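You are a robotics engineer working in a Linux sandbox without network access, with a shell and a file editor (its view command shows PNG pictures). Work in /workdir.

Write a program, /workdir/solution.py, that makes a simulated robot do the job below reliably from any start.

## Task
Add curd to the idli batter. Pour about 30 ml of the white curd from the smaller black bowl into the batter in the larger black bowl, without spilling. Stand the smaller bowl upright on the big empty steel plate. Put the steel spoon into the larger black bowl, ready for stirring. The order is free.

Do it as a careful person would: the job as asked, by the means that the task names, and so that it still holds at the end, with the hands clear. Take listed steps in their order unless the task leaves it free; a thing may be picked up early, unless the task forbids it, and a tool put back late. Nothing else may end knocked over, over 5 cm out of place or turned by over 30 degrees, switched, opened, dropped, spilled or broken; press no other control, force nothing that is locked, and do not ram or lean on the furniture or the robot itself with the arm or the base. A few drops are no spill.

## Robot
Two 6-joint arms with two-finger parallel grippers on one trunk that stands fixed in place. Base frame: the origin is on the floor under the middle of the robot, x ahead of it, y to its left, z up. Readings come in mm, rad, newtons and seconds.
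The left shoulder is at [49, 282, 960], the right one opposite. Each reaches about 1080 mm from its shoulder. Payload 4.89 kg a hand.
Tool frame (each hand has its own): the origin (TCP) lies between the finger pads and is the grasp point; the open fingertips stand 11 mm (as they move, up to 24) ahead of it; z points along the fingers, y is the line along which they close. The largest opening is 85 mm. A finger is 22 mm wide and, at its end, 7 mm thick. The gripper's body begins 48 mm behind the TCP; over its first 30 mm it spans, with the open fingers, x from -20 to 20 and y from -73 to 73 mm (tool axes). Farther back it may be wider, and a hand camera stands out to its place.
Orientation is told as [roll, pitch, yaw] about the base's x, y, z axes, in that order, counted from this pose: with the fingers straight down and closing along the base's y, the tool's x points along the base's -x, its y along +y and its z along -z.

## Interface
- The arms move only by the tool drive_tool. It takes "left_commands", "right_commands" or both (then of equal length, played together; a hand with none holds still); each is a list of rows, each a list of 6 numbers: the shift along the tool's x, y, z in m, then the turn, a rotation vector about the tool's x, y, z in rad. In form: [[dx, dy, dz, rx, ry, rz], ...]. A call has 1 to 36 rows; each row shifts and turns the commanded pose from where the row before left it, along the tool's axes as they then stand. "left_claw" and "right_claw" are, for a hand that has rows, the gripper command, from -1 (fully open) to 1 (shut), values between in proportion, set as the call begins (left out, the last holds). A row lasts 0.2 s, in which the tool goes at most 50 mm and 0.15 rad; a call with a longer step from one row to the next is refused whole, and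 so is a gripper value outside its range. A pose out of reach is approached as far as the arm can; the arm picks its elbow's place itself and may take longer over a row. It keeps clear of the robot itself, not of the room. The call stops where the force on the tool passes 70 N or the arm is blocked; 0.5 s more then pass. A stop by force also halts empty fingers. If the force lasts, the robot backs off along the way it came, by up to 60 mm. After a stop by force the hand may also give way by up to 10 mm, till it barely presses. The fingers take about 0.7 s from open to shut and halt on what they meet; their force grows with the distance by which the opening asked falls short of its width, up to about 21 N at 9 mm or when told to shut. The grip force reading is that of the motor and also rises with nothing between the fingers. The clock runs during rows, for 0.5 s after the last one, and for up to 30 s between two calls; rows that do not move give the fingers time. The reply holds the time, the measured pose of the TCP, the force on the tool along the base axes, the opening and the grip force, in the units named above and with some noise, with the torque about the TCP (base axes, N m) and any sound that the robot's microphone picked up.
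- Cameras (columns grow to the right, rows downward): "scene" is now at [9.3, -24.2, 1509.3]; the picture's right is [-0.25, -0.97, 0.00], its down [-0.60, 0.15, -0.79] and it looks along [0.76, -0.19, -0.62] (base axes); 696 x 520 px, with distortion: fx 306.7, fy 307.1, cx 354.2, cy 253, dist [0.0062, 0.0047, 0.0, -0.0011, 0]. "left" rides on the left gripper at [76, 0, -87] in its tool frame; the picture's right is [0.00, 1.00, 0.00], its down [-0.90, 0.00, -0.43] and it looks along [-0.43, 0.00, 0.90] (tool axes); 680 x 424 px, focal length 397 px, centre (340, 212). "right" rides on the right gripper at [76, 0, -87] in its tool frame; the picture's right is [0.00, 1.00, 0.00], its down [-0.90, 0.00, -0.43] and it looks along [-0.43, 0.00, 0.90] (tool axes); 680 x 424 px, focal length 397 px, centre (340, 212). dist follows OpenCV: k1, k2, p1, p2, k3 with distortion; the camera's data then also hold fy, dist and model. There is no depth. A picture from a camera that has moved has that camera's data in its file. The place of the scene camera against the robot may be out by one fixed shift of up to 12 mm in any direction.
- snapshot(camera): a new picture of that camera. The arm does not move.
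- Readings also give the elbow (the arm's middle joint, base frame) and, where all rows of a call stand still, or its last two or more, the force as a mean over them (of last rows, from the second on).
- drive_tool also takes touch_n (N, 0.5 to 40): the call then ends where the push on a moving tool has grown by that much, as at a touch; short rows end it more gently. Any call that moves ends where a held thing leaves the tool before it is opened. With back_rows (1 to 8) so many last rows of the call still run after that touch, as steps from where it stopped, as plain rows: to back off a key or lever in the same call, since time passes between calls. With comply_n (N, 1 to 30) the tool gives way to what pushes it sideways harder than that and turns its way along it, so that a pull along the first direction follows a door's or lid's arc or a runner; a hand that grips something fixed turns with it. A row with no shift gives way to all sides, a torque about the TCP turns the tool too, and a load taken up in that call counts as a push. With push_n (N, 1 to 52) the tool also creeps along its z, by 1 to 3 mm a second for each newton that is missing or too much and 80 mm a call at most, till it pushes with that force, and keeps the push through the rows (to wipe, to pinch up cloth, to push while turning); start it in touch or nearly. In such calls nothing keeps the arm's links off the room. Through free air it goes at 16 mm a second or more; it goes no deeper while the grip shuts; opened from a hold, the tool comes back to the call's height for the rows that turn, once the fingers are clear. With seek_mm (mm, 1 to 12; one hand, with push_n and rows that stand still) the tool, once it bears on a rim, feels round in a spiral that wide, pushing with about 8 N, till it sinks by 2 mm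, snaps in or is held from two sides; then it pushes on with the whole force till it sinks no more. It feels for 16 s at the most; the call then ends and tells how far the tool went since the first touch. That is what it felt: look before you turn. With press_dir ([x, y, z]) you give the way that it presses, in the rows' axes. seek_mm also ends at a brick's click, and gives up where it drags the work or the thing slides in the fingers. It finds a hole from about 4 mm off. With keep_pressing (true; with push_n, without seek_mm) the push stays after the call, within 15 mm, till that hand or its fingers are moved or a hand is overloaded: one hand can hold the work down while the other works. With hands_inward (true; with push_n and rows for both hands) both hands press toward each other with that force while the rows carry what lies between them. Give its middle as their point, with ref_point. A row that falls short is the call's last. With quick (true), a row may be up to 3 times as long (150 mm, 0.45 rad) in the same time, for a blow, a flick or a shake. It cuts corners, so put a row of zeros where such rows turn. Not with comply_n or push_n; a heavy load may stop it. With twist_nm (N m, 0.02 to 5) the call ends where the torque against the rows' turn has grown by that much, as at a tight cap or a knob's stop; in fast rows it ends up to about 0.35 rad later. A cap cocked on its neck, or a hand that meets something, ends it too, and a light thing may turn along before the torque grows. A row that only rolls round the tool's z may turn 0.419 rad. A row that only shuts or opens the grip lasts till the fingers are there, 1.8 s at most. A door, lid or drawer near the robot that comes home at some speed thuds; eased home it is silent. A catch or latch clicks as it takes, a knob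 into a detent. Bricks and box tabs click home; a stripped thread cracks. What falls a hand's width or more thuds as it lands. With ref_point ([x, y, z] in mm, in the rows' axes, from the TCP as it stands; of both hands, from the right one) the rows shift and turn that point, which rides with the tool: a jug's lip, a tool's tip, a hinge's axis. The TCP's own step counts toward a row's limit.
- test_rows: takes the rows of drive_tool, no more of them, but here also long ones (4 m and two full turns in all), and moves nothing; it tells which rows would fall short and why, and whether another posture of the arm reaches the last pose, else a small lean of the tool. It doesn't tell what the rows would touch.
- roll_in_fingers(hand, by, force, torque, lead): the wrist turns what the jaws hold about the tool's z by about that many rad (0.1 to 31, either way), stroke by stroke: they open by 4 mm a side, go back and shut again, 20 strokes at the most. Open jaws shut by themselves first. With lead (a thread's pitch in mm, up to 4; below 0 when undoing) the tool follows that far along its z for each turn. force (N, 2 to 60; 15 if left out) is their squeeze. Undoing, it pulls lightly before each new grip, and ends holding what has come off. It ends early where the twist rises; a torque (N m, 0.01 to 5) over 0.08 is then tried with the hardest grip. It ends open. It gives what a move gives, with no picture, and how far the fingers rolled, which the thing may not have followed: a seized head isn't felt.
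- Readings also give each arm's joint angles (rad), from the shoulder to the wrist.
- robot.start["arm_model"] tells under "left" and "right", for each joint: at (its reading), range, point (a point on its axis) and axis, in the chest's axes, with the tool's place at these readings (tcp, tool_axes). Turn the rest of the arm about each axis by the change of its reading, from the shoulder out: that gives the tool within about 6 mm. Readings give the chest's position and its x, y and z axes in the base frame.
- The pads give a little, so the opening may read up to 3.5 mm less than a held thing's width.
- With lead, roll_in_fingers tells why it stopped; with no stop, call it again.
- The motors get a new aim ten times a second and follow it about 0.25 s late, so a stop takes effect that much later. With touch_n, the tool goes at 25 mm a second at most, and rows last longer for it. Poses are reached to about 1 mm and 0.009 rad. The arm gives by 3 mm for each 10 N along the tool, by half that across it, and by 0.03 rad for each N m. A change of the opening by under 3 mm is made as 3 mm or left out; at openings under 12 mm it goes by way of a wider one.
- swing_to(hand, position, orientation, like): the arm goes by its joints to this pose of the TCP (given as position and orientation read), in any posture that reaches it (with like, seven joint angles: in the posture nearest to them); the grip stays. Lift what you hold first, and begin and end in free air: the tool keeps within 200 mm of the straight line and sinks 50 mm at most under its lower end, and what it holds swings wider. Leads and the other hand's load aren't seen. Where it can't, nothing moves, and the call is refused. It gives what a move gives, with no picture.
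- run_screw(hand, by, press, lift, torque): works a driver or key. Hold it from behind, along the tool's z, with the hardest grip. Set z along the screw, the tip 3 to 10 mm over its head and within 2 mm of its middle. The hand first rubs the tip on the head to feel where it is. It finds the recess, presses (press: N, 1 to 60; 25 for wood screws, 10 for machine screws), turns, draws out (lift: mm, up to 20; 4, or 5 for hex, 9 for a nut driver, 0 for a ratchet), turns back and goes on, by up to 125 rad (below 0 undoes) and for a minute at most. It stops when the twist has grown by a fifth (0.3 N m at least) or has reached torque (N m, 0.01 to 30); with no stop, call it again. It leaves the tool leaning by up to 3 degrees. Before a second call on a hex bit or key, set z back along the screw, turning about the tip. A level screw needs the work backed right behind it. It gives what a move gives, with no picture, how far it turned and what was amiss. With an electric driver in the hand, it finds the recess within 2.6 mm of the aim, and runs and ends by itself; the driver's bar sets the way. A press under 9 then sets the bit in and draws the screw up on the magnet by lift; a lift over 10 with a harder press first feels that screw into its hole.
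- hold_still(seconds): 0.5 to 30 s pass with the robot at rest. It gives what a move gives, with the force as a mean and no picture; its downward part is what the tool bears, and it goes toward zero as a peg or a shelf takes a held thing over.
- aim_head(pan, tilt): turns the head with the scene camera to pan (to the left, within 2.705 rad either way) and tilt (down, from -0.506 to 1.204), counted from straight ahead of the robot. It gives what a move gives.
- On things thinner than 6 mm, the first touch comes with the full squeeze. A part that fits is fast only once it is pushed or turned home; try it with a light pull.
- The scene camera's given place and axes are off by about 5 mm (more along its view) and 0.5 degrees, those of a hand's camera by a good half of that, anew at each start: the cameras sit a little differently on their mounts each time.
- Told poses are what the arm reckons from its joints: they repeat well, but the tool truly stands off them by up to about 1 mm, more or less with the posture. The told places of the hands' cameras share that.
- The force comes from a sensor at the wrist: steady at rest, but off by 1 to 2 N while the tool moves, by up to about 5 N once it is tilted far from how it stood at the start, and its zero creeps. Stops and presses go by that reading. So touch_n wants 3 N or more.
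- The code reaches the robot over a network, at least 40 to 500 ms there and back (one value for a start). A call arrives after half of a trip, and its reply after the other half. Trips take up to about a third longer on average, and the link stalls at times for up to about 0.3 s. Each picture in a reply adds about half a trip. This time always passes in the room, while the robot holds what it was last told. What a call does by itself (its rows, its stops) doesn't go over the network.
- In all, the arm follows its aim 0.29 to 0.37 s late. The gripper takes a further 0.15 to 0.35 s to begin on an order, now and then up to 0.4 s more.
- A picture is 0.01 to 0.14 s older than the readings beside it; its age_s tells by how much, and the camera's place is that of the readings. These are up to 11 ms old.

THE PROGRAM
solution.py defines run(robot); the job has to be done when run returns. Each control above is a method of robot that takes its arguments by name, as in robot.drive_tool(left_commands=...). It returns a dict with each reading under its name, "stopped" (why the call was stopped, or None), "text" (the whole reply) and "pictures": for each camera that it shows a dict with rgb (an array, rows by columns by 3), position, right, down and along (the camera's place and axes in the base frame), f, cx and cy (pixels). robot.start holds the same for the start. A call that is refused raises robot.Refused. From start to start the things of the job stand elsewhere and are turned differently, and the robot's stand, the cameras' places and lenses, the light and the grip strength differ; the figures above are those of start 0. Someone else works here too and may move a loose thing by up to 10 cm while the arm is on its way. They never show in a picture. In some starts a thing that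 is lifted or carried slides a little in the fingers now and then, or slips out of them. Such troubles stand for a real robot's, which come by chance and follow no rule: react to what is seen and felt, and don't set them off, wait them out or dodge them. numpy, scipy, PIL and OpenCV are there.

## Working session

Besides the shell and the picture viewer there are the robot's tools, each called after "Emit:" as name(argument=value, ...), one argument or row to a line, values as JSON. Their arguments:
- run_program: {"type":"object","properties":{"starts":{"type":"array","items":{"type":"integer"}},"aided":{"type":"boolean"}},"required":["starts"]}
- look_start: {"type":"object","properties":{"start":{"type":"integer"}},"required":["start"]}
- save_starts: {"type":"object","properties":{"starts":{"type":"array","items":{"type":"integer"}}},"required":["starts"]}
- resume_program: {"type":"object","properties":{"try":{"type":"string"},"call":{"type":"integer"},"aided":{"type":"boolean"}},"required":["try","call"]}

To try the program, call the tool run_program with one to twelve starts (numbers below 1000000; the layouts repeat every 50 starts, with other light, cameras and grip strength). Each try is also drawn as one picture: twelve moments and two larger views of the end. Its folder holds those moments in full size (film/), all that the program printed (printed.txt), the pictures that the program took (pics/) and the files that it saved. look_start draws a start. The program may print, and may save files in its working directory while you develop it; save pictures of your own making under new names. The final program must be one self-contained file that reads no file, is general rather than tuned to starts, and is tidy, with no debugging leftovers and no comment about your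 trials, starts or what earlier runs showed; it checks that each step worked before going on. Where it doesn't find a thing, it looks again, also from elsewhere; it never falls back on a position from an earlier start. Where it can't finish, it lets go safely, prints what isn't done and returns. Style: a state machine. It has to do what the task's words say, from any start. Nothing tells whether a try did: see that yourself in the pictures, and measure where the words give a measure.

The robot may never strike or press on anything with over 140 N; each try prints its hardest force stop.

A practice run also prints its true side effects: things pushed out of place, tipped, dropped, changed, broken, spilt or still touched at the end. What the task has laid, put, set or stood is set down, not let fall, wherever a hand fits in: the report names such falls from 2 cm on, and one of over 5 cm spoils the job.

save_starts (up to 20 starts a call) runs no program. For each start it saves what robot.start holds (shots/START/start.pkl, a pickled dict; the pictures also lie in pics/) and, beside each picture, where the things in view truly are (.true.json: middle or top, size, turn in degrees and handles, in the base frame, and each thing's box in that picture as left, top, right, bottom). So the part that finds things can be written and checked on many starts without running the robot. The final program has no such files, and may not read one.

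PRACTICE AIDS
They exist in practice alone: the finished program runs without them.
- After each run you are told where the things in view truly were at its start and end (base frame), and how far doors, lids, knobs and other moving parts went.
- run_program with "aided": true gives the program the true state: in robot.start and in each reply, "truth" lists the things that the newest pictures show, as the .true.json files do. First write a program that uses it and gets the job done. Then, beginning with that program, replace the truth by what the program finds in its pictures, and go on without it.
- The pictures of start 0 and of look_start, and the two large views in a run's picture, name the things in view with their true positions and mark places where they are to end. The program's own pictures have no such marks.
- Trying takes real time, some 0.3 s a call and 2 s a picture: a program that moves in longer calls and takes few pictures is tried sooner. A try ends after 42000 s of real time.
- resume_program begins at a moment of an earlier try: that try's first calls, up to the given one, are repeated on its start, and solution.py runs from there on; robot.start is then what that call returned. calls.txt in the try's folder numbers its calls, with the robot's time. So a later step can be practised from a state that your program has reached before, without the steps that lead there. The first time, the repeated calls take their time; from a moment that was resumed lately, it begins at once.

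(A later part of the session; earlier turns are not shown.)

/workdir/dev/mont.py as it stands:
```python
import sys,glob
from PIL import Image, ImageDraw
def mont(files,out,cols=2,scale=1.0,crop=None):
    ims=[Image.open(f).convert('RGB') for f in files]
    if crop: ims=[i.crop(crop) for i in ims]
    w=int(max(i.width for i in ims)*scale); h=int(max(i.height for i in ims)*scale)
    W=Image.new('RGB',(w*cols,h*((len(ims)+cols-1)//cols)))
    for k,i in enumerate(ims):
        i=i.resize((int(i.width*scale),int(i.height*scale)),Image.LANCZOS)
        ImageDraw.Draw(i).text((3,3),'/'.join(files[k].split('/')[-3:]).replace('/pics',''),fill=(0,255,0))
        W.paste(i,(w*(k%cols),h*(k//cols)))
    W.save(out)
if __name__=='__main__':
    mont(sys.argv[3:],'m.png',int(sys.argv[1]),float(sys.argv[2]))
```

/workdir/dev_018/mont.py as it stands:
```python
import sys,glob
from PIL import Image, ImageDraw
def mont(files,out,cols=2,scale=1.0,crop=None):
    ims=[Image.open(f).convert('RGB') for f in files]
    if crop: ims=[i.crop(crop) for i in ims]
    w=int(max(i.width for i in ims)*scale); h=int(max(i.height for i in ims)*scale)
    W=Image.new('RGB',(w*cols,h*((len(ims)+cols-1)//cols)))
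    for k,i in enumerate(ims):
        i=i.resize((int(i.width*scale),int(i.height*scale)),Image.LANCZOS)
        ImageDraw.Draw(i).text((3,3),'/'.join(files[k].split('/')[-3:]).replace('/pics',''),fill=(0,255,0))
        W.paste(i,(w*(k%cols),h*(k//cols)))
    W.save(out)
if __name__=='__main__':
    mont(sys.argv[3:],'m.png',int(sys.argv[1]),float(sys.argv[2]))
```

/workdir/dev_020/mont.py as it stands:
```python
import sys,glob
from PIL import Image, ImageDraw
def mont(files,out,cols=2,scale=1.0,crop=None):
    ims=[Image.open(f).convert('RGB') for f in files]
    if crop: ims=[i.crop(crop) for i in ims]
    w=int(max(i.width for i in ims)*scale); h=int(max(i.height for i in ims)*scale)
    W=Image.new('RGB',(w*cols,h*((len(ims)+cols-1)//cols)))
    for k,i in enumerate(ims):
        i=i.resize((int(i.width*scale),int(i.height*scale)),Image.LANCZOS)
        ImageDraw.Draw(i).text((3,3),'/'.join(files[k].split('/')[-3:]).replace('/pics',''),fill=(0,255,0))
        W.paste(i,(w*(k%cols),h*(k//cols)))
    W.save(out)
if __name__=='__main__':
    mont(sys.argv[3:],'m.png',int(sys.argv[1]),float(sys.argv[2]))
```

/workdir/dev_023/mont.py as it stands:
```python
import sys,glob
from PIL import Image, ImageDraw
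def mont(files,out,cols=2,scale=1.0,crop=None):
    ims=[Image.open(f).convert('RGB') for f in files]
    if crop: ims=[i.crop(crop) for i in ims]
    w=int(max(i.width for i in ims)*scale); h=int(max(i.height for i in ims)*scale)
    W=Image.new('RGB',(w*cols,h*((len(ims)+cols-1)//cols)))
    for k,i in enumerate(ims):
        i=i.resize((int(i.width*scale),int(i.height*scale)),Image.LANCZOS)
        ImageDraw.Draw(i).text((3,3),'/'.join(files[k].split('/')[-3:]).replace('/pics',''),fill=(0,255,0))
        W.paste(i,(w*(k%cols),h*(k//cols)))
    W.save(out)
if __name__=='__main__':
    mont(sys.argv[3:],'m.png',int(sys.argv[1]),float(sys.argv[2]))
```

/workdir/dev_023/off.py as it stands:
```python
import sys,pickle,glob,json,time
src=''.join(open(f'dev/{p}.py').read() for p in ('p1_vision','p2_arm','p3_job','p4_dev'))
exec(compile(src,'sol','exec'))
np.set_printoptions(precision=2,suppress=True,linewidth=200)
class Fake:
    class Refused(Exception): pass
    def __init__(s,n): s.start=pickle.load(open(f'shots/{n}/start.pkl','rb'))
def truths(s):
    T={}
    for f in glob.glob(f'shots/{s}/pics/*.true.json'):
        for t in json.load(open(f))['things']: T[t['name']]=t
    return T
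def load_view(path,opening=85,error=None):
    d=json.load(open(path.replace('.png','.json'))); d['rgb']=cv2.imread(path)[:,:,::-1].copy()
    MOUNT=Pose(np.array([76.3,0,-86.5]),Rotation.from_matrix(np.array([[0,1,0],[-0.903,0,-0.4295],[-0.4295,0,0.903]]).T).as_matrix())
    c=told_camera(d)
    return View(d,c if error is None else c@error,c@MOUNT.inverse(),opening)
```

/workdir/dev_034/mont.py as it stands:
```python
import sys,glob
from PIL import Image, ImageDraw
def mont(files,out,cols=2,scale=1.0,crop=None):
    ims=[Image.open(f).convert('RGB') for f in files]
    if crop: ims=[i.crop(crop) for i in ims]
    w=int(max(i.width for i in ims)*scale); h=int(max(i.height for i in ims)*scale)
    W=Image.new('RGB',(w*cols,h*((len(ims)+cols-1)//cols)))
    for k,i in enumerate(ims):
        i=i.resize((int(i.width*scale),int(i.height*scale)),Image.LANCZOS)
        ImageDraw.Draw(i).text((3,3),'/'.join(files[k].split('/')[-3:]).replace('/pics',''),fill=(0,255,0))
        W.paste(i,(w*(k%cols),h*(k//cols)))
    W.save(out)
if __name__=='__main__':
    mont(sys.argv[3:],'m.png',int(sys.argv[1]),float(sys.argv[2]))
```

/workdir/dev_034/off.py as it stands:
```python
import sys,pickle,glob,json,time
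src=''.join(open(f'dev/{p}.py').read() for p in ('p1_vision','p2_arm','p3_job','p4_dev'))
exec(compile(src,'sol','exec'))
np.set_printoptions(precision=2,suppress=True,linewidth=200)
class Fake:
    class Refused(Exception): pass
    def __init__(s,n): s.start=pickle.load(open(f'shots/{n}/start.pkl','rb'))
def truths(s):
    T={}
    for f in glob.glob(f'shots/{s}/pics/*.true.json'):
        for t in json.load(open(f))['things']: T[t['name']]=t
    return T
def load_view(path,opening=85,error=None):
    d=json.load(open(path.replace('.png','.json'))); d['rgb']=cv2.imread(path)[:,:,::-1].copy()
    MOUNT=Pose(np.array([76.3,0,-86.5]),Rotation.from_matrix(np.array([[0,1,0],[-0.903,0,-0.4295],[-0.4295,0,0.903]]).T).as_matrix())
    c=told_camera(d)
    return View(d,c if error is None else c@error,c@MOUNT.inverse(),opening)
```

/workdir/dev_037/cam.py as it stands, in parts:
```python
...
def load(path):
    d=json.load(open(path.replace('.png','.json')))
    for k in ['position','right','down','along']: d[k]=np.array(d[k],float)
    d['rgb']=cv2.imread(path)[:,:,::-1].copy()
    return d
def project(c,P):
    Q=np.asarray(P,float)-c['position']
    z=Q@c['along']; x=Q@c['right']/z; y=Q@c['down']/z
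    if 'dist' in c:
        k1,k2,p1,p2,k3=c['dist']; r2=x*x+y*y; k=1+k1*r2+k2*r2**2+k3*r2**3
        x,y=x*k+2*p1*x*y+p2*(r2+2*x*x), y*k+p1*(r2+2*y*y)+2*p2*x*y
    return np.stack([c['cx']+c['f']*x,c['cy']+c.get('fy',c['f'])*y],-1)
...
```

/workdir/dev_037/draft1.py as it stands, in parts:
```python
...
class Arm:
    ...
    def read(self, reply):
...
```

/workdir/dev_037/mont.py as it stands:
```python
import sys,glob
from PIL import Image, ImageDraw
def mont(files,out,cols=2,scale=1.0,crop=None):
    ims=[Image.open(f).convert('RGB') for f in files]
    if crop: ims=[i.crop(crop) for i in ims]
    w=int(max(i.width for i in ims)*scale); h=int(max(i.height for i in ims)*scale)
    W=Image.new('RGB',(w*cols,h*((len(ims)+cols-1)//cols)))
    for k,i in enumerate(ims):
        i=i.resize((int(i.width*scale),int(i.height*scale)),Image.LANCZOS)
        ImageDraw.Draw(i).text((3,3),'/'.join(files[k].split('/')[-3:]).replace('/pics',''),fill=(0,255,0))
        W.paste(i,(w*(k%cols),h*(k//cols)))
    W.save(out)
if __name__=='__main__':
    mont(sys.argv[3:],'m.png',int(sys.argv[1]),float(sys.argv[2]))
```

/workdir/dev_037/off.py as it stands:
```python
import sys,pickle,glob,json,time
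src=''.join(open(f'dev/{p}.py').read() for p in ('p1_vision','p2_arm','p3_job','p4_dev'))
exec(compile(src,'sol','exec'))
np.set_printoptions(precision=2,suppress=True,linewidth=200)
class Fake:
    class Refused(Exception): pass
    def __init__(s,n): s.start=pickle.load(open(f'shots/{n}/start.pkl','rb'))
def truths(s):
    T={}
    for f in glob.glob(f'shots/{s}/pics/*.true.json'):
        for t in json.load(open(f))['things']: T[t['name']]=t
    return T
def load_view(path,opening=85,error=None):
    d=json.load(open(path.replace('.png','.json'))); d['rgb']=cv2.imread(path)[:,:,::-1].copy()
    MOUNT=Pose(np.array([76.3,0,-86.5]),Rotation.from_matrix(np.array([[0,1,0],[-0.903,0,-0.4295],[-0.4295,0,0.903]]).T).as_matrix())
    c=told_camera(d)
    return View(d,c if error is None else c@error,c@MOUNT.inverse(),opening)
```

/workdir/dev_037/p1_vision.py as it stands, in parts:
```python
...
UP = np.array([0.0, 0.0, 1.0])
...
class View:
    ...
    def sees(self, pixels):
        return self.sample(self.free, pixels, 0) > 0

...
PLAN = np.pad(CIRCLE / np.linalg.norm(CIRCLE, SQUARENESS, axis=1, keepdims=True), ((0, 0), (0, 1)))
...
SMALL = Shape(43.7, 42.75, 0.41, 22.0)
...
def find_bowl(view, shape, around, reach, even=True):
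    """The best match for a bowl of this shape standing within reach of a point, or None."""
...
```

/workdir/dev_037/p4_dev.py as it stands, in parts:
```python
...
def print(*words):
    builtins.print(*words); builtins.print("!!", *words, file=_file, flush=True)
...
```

View /workdir/m.png

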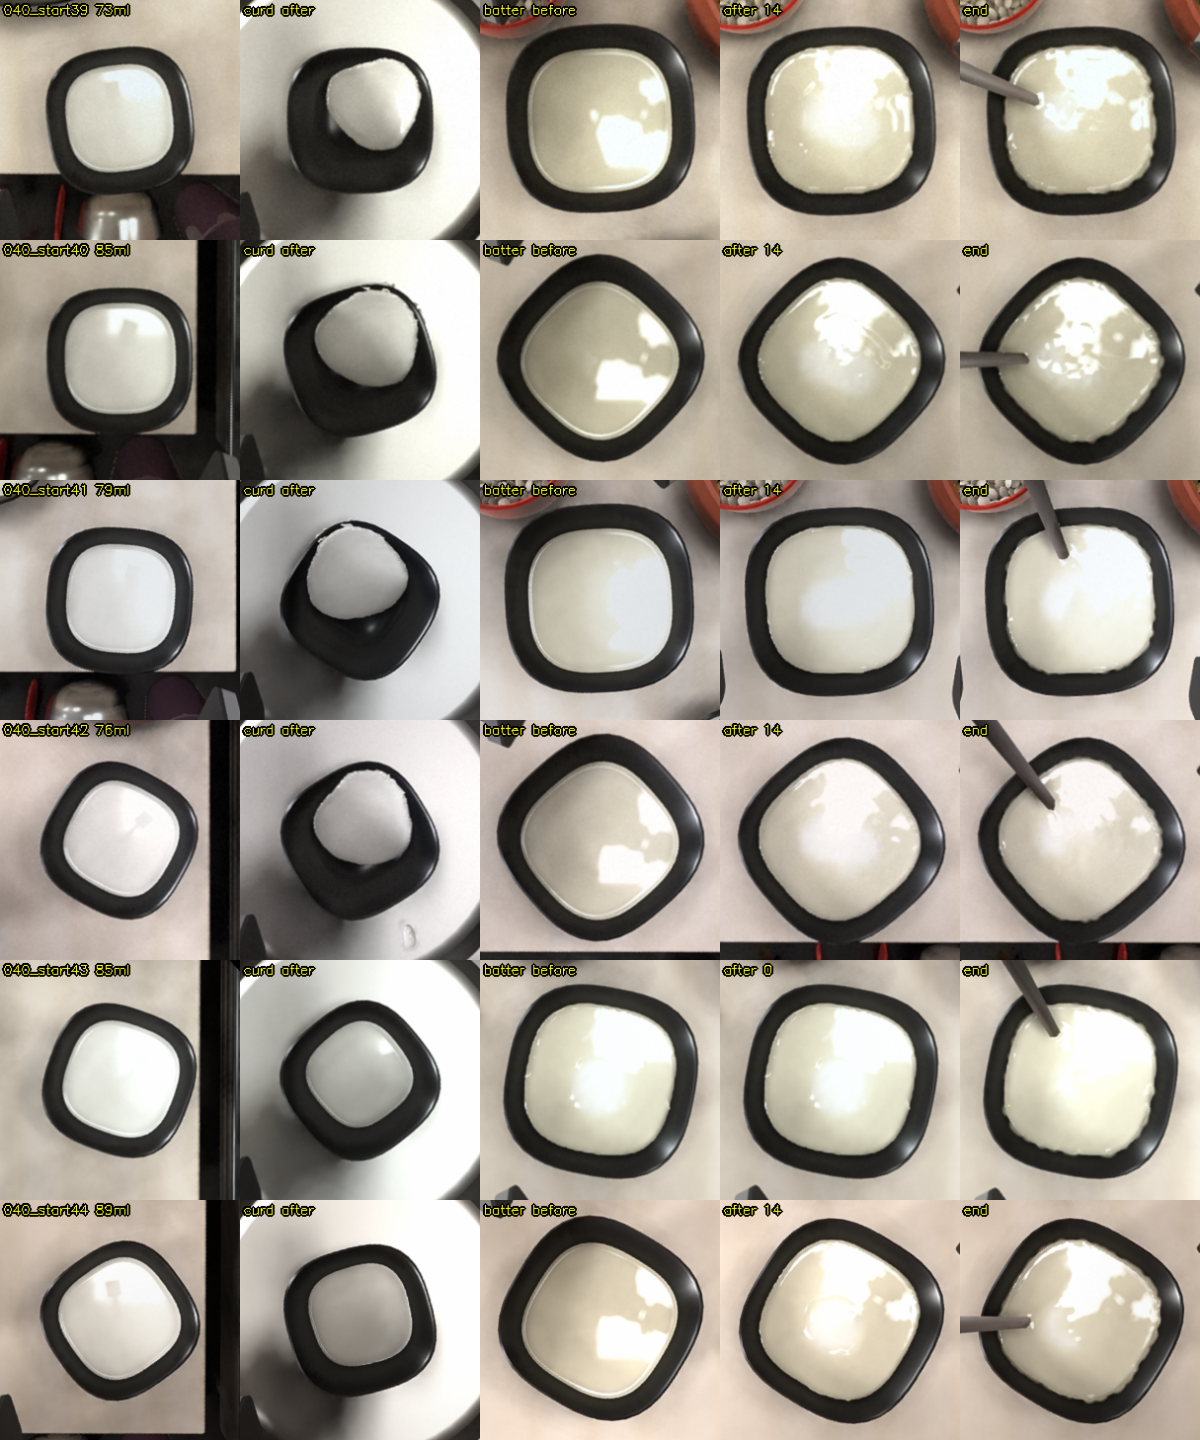

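Emit:
run_program(
  starts=[45,46,47,48,49],
  aided=false,
)

```text
start 45: the program ran to its end; ended at 175 s after 82 calls; force stops 0; side effects: none; picture: runs/041_start45/film.png
truly, at the start (base frame, mm): small black bowl middle [887.0, 244.0, 890.0], turned -99.0 degrees; large black bowl middle [748.0, 259.0, 894.0], turned 162.0 degrees; large steel plate middle [675.0, -140.0, 880.0], turned -90.0 degrees; steel spoon middle [635.0, 57.0, 872.0], turned 32.0 degrees; long spoon middle [693.0, 414.0, 880.0], turned -142.0 degrees; drink stirrer middle [698.0, 419.0, 884.0], turned 179.0 degrees; long spoon middle [693.0, 468.0, 880.0], turned 152.0 degrees; long spoon middle [698.0, 444.0, 870.0], turned -163.0 degrees; long spoon middle [692.0, 498.0, 880.0], turned 164.0 degrees; long spoon middle [741.0, 419.0, 875.0], turned -21.0 degrees
truly, at the end (base frame, mm): small black bowl middle [679.0, -138.0, 894.0], turned -101.0 degrees; large black bowl middle [748.0, 259.0, 894.0], turned 162.0 degrees; large steel plate middle [675.0, -140.0, 880.0], turned -90.0 degrees; steel spoon middle [705.0, 244.0, 912.0], turned 21.0 degrees; long spoon middle [693.0, 414.0, 880.0], turned -142.0 degrees; drink stirrer middle [698.0, 419.0, 884.0], turned 179.0 degrees; long spoon middle [693.0, 468.0, 880.0], turned 152.0 degrees; long spoon middle [698.0, 444.0, 870.0], turned -163.0 degrees; long spoon middle [692.0, 498.0, 880.0], turned 164.0 degrees
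pour: the small bowl has slid toward the fingertips
About 25 ml of curd have been poured.

start 46: the program ran to its end; ended at 161 s after 75 calls; force stops 0; side effects: none; picture: runs/041_start46/film.png
truly, at the start (base frame, mm): small black bowl middle [944.0, 298.0, 890.0], turned 166.0 degrees; large black bowl middle [749.0, 211.0, 894.0], turned -55.0 degrees; large steel plate middle [675.0, -140.0, 880.0], turned -90.0 degrees; steel spoon middle [634.0, 79.0, 872.0], turned 179.0 degrees; long spoon middle [693.0, 414.0, 880.0], turned -142.0 degrees; drink stirrer middle [698.0, 419.0, 884.0], turned 179.0 degrees; long spoon middle [698.0, 444.0, 870.0], turned -163.0 degrees; long spoon middle [693.0, 468.0, 880.0], turned 152.0 degrees
truly, at the end (base frame, mm): small black bowl middle [680.0, -143.0, 894.0], turned 146.0 degrees; large black bowl middle [749.0, 211.0, 894.0], turned -55.0 degrees; large steel plate middle [675.0, -143.0, 880.0], turned -90.0 degrees; steel spoon middle [711.0, 197.0, 910.0], turned 20.0 degrees; long spoon middle [693.0, 414.0, 880.0], turned -142.0 degrees; drink stirrer middle [698.0, 419.0, 884.0], turned 179.0 degrees; long spoon middle [698.0, 444.0, 870.0], turned -163.0 degrees; long spoon middle [693.0, 468.0, 880.0], turned 152.0 degrees
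About 31 ml of curd have been poured.
grip_spoon: the spoon is not under the fingers

start 47: the program ran to its end; ended at 169 s after 82 calls; force stops 0; side effects: none; picture: runs/041_start47/film.png
truly, at the start (base frame, mm): small black bowl middle [835.0, 233.0, 890.0], turned -86.0 degrees; large black bowl middle [740.0, 122.0, 894.0], turned -93.0 degrees; large steel plate middle [575.0, -190.0, 880.0], turned -90.0 degrees; steel spoon middle [515.0, 213.0, 872.0], turned 152.0 degrees; long spoon middle [593.0, 364.0, 880.0], turned -142.0 degrees; drink stirrer middle [598.0, 369.0, 884.0], turned 179.0 degrees; long spoon middle [593.0, 418.0, 880.0], turned 152.0 degrees; long spoon middle [598.0, 394.0, 870.0], turned -163.0 degrees; long spoon middle [641.0, 369.0, 875.0], turned -21.0 degrees; long spoon middle [592.0, 448.0, 880.0], turned 164.0 degrees; drink stirrer middle [652.0, 418.0, 898.0], turned 11.0 degrees; long spoon middle [642.0, 398.0, 874.0], turned -29.0 degrees; long spoon middle [602.0, 433.0, 861.0], turned -161.0 degrees; long spoon middle [647.0, 457.0, 880.0], turned 28.0 degrees; cutlery caddy middle [620.0, 428.0, 834.0], turned -90.0 degrees; green chilli middle [705.0, -86.0, 891.0], turned 83.0 degrees
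truly, at the end (base frame, mm): small black bowl middle [579.0, -189.0, 894.0], turned -87.0 degrees; large black bowl middle [740.0, 122.0, 894.0], turned -93.0 degrees; large steel plate middle [575.0, -190.0, 880.0], turned -90.0 degrees; steel spoon middle [702.0, 107.0, 910.0], turned 22.0 degrees; long spoon middle [593.0, 364.0, 880.0], turned -142.0 degrees; drink stirrer middle [598.0, 369.0, 884.0], turned 179.0 degrees; long spoon middle [593.0, 418.0, 880.0], turned 152.0 degrees; long spoon middle [598.0, 394.0, 870.0], turned -163.0 degrees; long spoon middle [641.0, 369.0, 875.0], turned -21.0 degrees; long spoon middle [592.0, 448.0, 880.0], turned 164.0 degrees; drink stirrer middle [652.0, 418.0, 898.0], turned 11.0 degrees; long spoon middle [642.0, 398.0, 874.0], turned -29.0 degrees; long spoon middle [602.0, 433.0, 861.0], turned -161.0 degrees; long spoon middle [647.0, 457.0, 880.0], turned 28.0 degrees; cutlery caddy middle [620.0, 428.0, 834.0], turned -90.0 degrees; small spoon middle [597.0, 480.0, 823.0], turned -179.0 degrees
pour: the small bowl has slid toward the fingertips
About 32 ml of curd have been poured.

start 48: the program ran to its end; ended at 178 s after 79 calls; force stops 0; side effects: none; picture: runs/041_start48/film.png
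truly, at the start (base frame, mm): small black bowl middle [967.0, 261.0, 890.0], turned -169.0 degrees; large black bowl middle [807.0, 236.0, 894.0], turned 65.0 degrees; large steel plate middle [675.0, -140.0, 880.0], turned -90.0 degrees; steel spoon middle [643.0, 200.0, 872.0], turned 134.0 degrees; long spoon middle [693.0, 414.0, 880.0], turned -142.0 degrees; drink stirrer middle [698.0, 419.0, 884.0], turned 179.0 degrees; long spoon middle [698.0, 444.0, 870.0], turned -163.0 degrees; long spoon middle [693.0, 468.0, 880.0], turned 152.0 degrees; long spoon middle [692.0, 498.0, 880.0], turned 164.0 degrees; long spoon middle [741.0, 419.0, 875.0], turned -21.0 degrees; long spoon middle [702.0, 483.0, 861.0], turned -161.0 degrees; drink stirrer middle [752.0, 468.0, 898.0], turned 11.0 degrees; long spoon middle [742.0, 448.0, 874.0], turned -29.0 degrees
truly, at the end (base frame, mm): small black bowl middle [675.0, -144.0, 894.0], turned -180.0 degrees; large black bowl middle [807.0, 236.0, 894.0], turned 65.0 degrees; large steel plate middle [675.0, -140.0, 880.0], turned -90.0 degrees; steel spoon middle [786.0, 200.0, 911.0], turned 61.0 degrees; long spoon middle [693.0, 414.0, 880.0], turned -142.0 degrees; drink stirrer middle [698.0, 419.0, 884.0], turned 179.0 degrees; long spoon middle [698.0, 444.0, 870.0], turned -163.0 degrees; long spoon middle [693.0, 468.0, 880.0], turned 152.0 degrees; long spoon middle [692.0, 498.0, 880.0], turned 164.0 degrees; long spoon middle [741.0, 419.0, 875.0], turned -21.0 degrees; long spoon middle [702.0, 483.0, 861.0], turned -161.0 degrees; drink stirrer middle [752.0, 468.0, 898.0], turned 11.0 degrees; long spoon middle [742.0, 448.0, 874.0], turned -29.0 degrees
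About 26 ml of curd have been poured.

start 49: the program ran to its end; ended at 184 s after 76 calls; force stops 0; side effects: none; picture: runs/041_start49/film.png
truly, at the start (base frame, mm): small black bowl middle [842.0, 176.0, 890.0], turned -14.0 degrees; large black bowl middle [703.0, 159.0, 894.0], turned 14.0 degrees; large steel plate middle [575.0, -190.0, 880.0], turned -90.0 degrees; steel spoon middle [561.0, 242.0, 871.0], turned -97.0 degrees; long spoon middle [593.0, 364.0, 880.0], turned -142.0 degrees; drink stirrer middle [598.0, 369.0, 884.0], turned 179.0 degrees; drink stirrer middle [652.0, 418.0, 898.0], turned 11.0 degrees; long spoon middle [593.0, 418.0, 880.0], turned 152.0 degrees; long spoon middle [598.0, 394.0, 870.0], turned -163.0 degrees; long spoon middle [641.0, 369.0, 875.0], turned -21.0 degrees; long spoon middle [592.0, 448.0, 880.0], turned 164.0 degrees; long spoon middle [642.0, 398.0, 874.0], turned -29.0 degrees; long spoon middle [647.0, 456.0, 880.0], turned 28.0 degrees; long spoon middle [602.0, 433.0, 861.0], turned -161.0 degrees; green chilli middle [705.0, -86.0, 891.0], turned 83.0 degrees; red bowl middle [675.0, 17.0, 888.0], turned -90.0 degrees
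truly, at the end (base frame, mm): small black bowl middle [581.0, -189.0, 894.0], turned -14.0 degrees; large black bowl middle [703.0, 159.0, 894.0], turned 14.0 degrees; large steel plate middle [575.0, -190.0, 880.0], turned -90.0 degrees; steel spoon middle [666.0, 144.0, 910.0], turned 22.0 degrees; long spoon middle [593.0, 364.0, 880.0], turned -142.0 degrees; drink stirrer middle [598.0, 369.0, 884.0], turned 179.0 degrees; drink stirrer middle [652.0, 418.0, 898.0], turned 11.0 degrees; long spoon middle [593.0, 418.0, 880.0], turned 152.0 degrees; long spoon middle [598.0, 394.0, 870.0], turned -163.0 degrees; long spoon middle [641.0, 369.0, 875.0], turned -21.0 degrees; long spoon middle [592.0, 448.0, 880.0], turned 164.0 degrees; long spoon middle [642.0, 398.0, 874.0], turned -29.0 degrees; long spoon middle [647.0, 456.0, 880.0], turned 28.0 degrees; long spoon middle [602.0, 433.0, 861.0], turned -161.0 degrees; cutlery caddy middle [620.0, 428.0, 834.0], turned -90.0 degrees; small spoon middle [597.0, 480.0, 823.0], turned -179.0 degrees
About 35 ml of curd have been poured.
grip_spoon: the spoon is not under the fingers
```

```bash
cd /workdir && python3 dev/t_audit.py runs/041_start*; cp m.png /tmp/audit41.png; for s in 46 48 49; do echo $s; for f in runs/041_start$s/pics/*_left.json; do python3 -c "
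import json;d=json.load(open('$f'));print('$f'[-13:-10],[round(x) for x in d['position']],end=' | ')"; done; echo; done
```

```text
runs/041_start45 curd 85 left(plane) 54 slant 31 diff 30.4 batter rise 14.0
runs/041_start46 curd 75 left(plane) 39 slant 43 diff 36.6 batter rise 34.1
runs/041_start47 curd 78 left(plane) 40 slant 35 diff 37.4 batter rise 14.2
runs/041_start48 curd 87 left(plane) 56 slant 34 diff 31.2 batter rise 0.0
runs/041_start49 curd 91 left(plane) 51 slant 33 diff 40.1 batter rise 36.8
46
000 [416, 269, 1335] | 004 [610, -207, 1268] | 006 [789, 154, 1267] | 009 [746, 228, 1113] | 011 [598, 180, 1083] | 014 [790, 153, 1267] | 016 [951, 279, 1113] | 019 [832, 247, 1037] | 022 [849, 244, 996] | 026 [849, 244, 1005] | 028 [849, 244, 1073] | 031 [634, 237, 1079] | 034 [645, 190, 1057] | 043 [635, 238, 1060] | 046 [573, -158, 1078] | 055 [672, -170, 1217] | 058 [676, -161, 1112] | 060 [731, 200, 1111] | 063 [574, 158, 1267] | 065 [556, 80, 1069] | 069 [569, 80, 990] | 073 [732, 199, 1112] | 075 [574, 158, 1267] | 078 [569, 12, 1069] | 081 [581, 12, 990] | 089 [772, 220, 1042] | 095 [732, 199, 1113] | 
48
000 [395, 305, 1295] | 004 [609, -207, 1268] | 006 [789, 153, 1267] | 009 [800, 254, 1104] | 011 [657, 205, 1074] | 014 [790, 154, 1265] | 017 [572, 158, 1263] | 019 [579, 68, 1264] | 022 [776, 161, 1264] | 024 [618, -238, 1264] | 027 [609, -49, 1217] | 029 [539, 247, 1265] | 032 [896, 214, 1263] | 034 [982, 246, 1110] | 037 [886, 165, 1036] | 040 [901, 169, 996] | 044 [901, 170, 1007] | 046 [902, 170, 1075] | 049 [689, 252, 1079] | 053 [702, 206, 1056] | 061 [689, 255, 1061] | 064 [597, -221, 1074] | 073 [666, -175, 1214] | 075 [670, -165, 1110] | 078 [789, 224, 1109] | 080 [573, 157, 1264] | 083 [695, 145, 1066] | 086 [702, 137, 988] | 094 [742, 125, 1040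] | 100 [790, 224, 1110] | 
49
000 [503, 343, 1256] | 004 [609, -206, 1268] | 006 [791, 154, 1269] | 009 [698, 176, 1112] | 011 [552, 128, 1081] | 014 [790, 154, 1265] | 017 [838, 154, 1112] | 019 [728, 126, 1040] | 023 [745, 122, 998] | 027 [746, 122, 1009] | 029 [746, 122, 1076] | 032 [584, 145, 1083] | 036 [612, 101, 1058] | 044 [585, 144, 1063] | 047 [488, -246, 1078] | 056 [557, -211, 1216] | 059 [577, -210, 1111] | 061 [686, 147, 1113] | 064 [574, 157, 1266] | 066 [550, 165, 1069] | 071 [554, 179, 990] | 075 [686, 145, 1111] | 077 [574, 158, 1266] | 080 [576, 110, 1069] | 083 [577, 123, 990] | 092 [727, 167, 1041] | 098 [685, 147, 1112] | 
```

View /workdir/m.png

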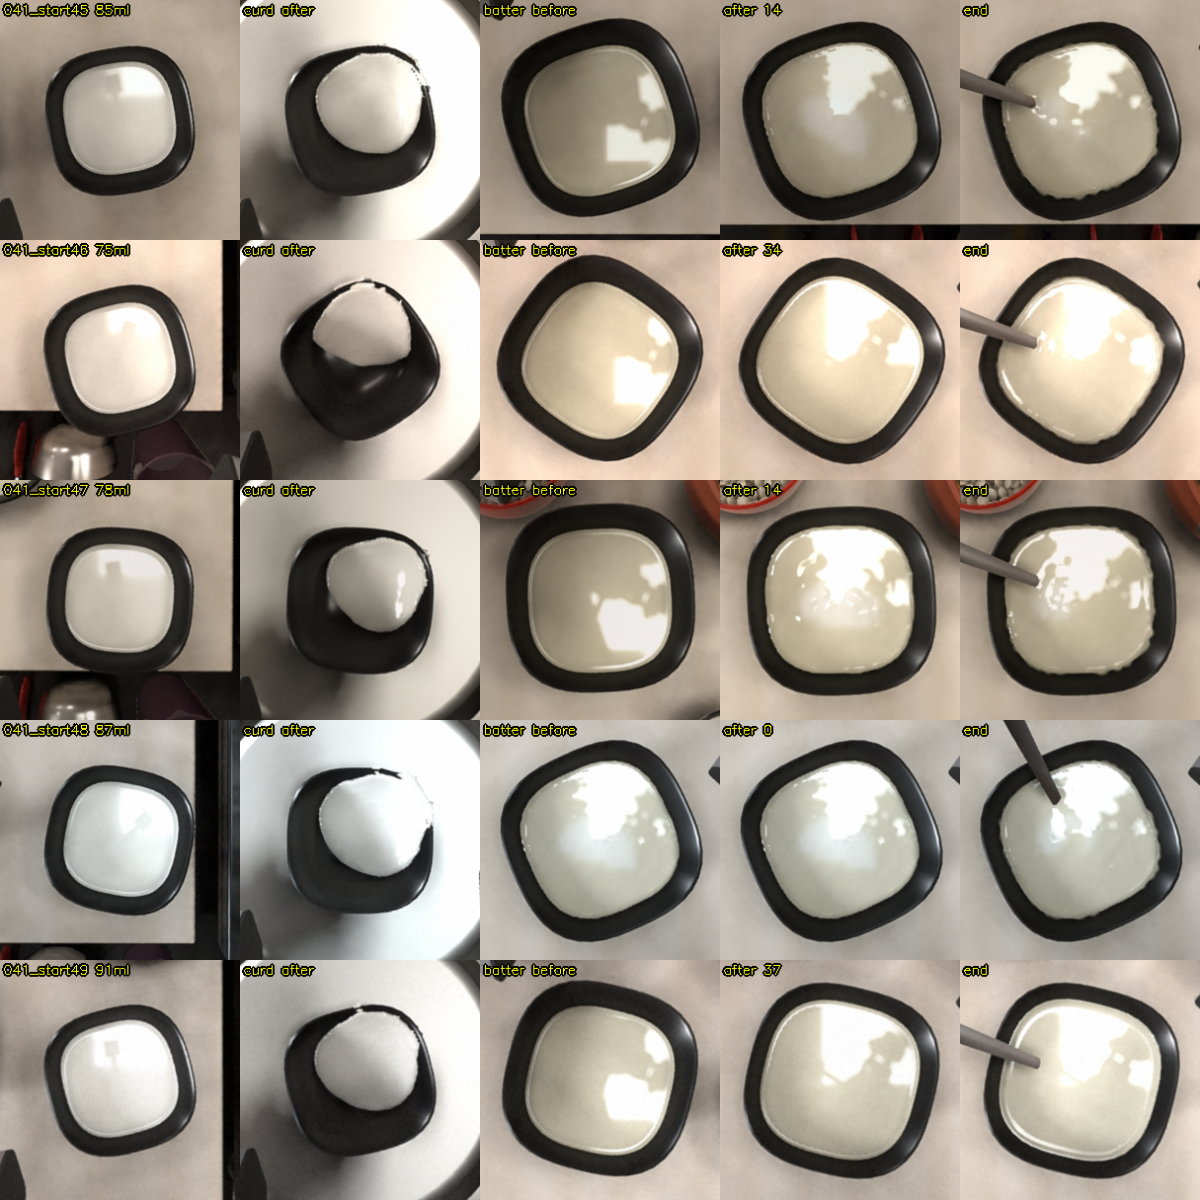

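```bash
cd /workdir && A=runs/041_start48/pics; B=runs/041_start46/pics; C=runs/041_start49/pics; python3 dev/mont.py 3 0.75 $A/014_left.png $A/022_left.png $A/032_left.png $B/063_left.png $B/069_left.png $B/075_left.png $C/064_left.png $C/071_left.png $C/077_left.png; cat > /tmp/t_f.py <<'E'
exec(open('dev/off.py').read())
import builtins
P=builtins.print; log=lambda *w: None
for n,at in ((14,(800,190)),(22,(780,200)),(32,(880,250))):
    v=load_view(f'runs/041_start48/pics/{n:03d}_left.png',85)
    rim=v.project(np.array([967,261,868])+PLAN*SMALL.rim+UP*SMALL.rim_height)
    b=find_bowl(v,SMALL,np.array([*at,868.]),330)
    P(n,'rim in sight %.2f'%v.sees(rim).mean(), b and (b.pose.p,b.rim_found,b.level_found,b.match))
E
python3 /tmp/t_f.py
```

```text
14 rim in sight 0.44 None
22 rim in sight 0.45 None
32 rim in sight 1.00 (array([966.29, 259.26, 860.46]), 83, 120, np.float64(0.8458333333333333))
```

View /workdir/m.png

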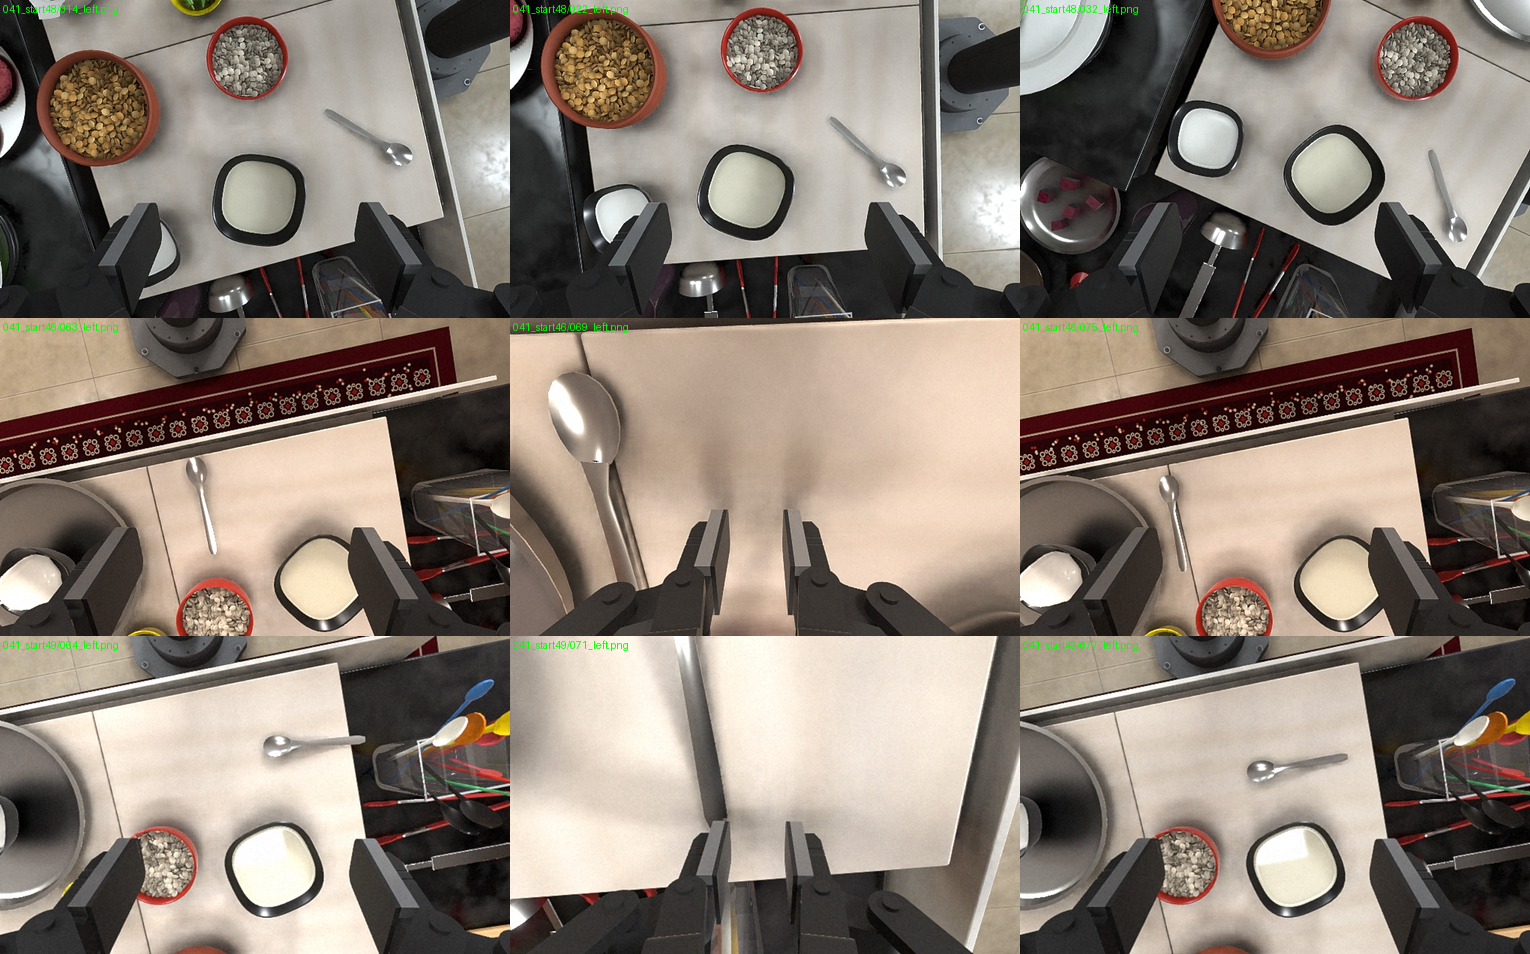

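```bash
cd /workdir && B=runs/041_start46/pics; python3 dev/mont.py 2 1.0 $B/078_left.png $B/081_left.png; cmp solution.py /tmp/final_037.py && cmp solution.py runs/041_start49/solution.py && echo "solution.py is the tested file"; grep -n -i -E "open\(|truth|start [0-9]|debug|TODO|pickle|imwrite|sleep|trial" solution.py; grep -n "^import\|^from" solution.py; cat runs/040_*/printed.txt runs/041_*/printed.txt
```

```text
solution.py is the tested file
11:import copy
12:import itertools
13:from collections import Counter
14:from dataclasses import dataclass, replace
16:import cv2
17:import numpy as np
18:from scipy import ndimage
19:from scipy.spatial.transform import Rotation
About 34 ml of curd have been poured.
About 32 ml of curd have been poured.
About 29 ml of curd have been poured.
About 31 ml of curd have been poured.
About 30 ml of curd have been poured.
About 30 ml of curd have been poured.
pour: the small bowl has slid toward the fingertips
About 25 ml of curd have been poured.
About 31 ml of curd have been poured.
grip_spoon: the spoon is not under the fingers
pour: the small bowl has slid toward the fingertips
About 32 ml of curd have been poured.
About 26 ml of curd have been poured.
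About 35 ml of curd have been poured.
grip_spoon: the spoon is not under the fingers
```

View /workdir/m.png

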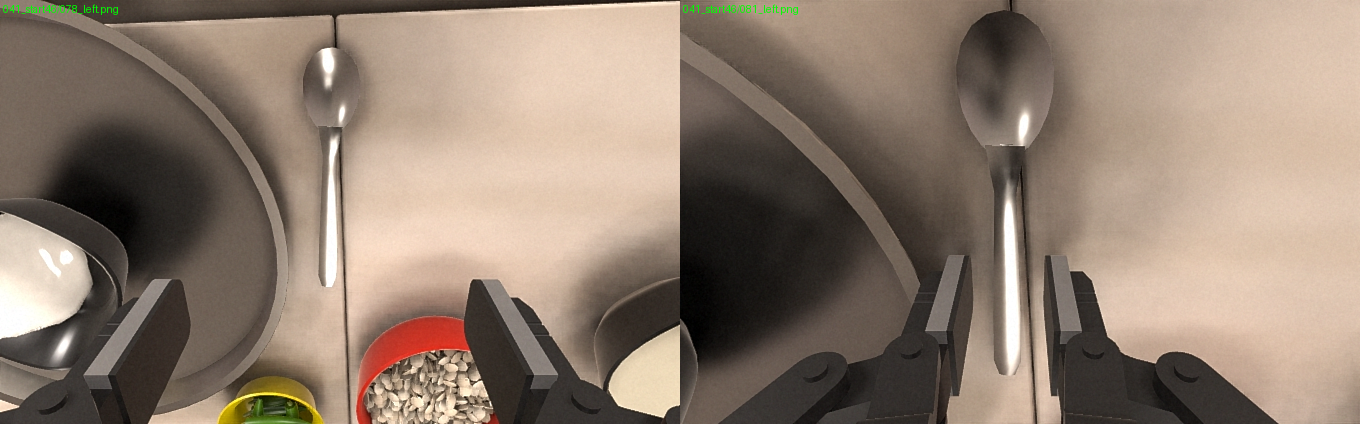

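View /workdir/runs/041_start46/film.png

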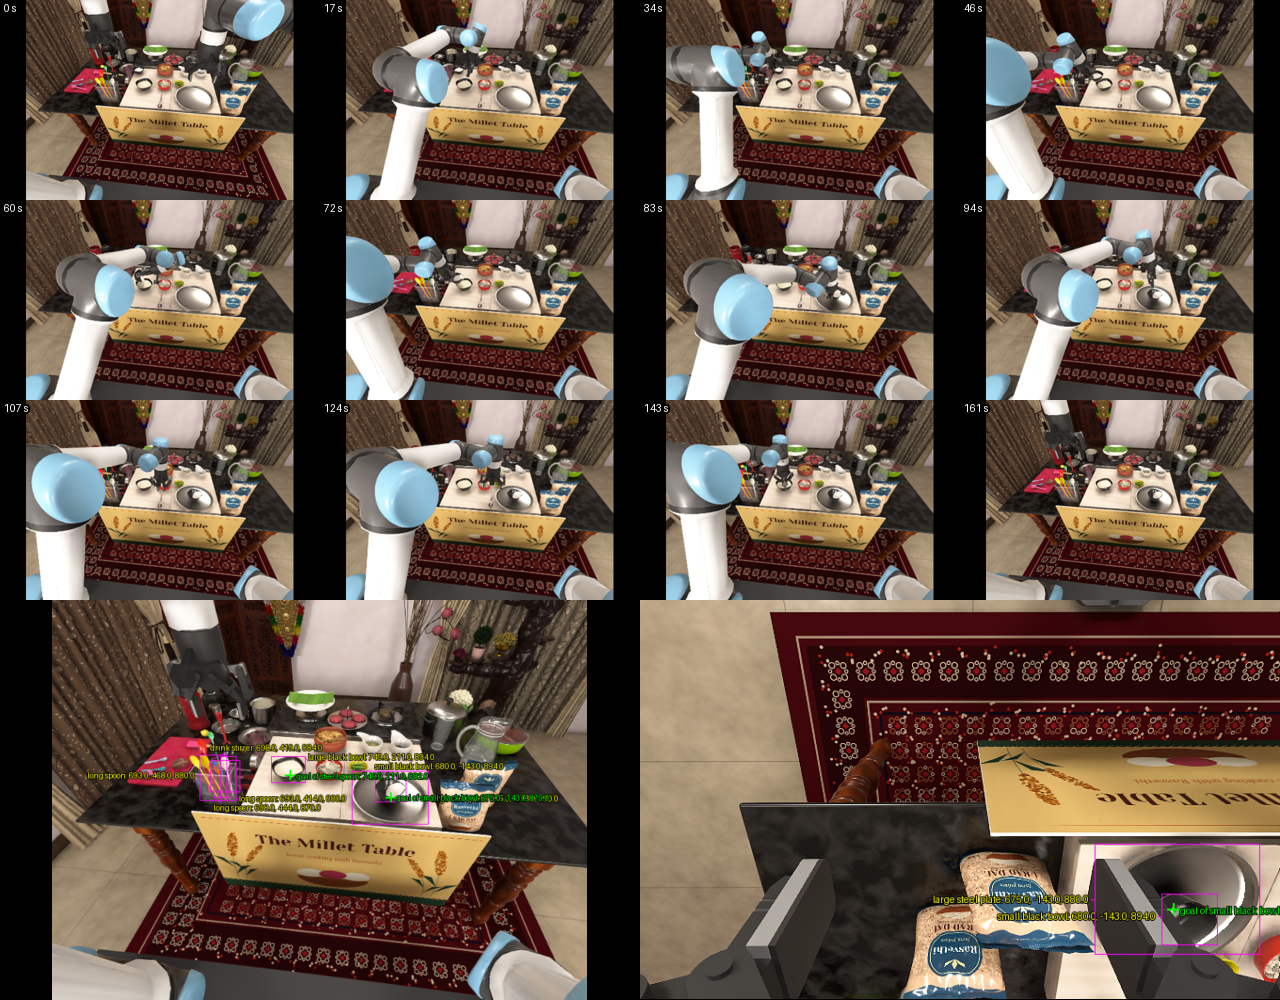

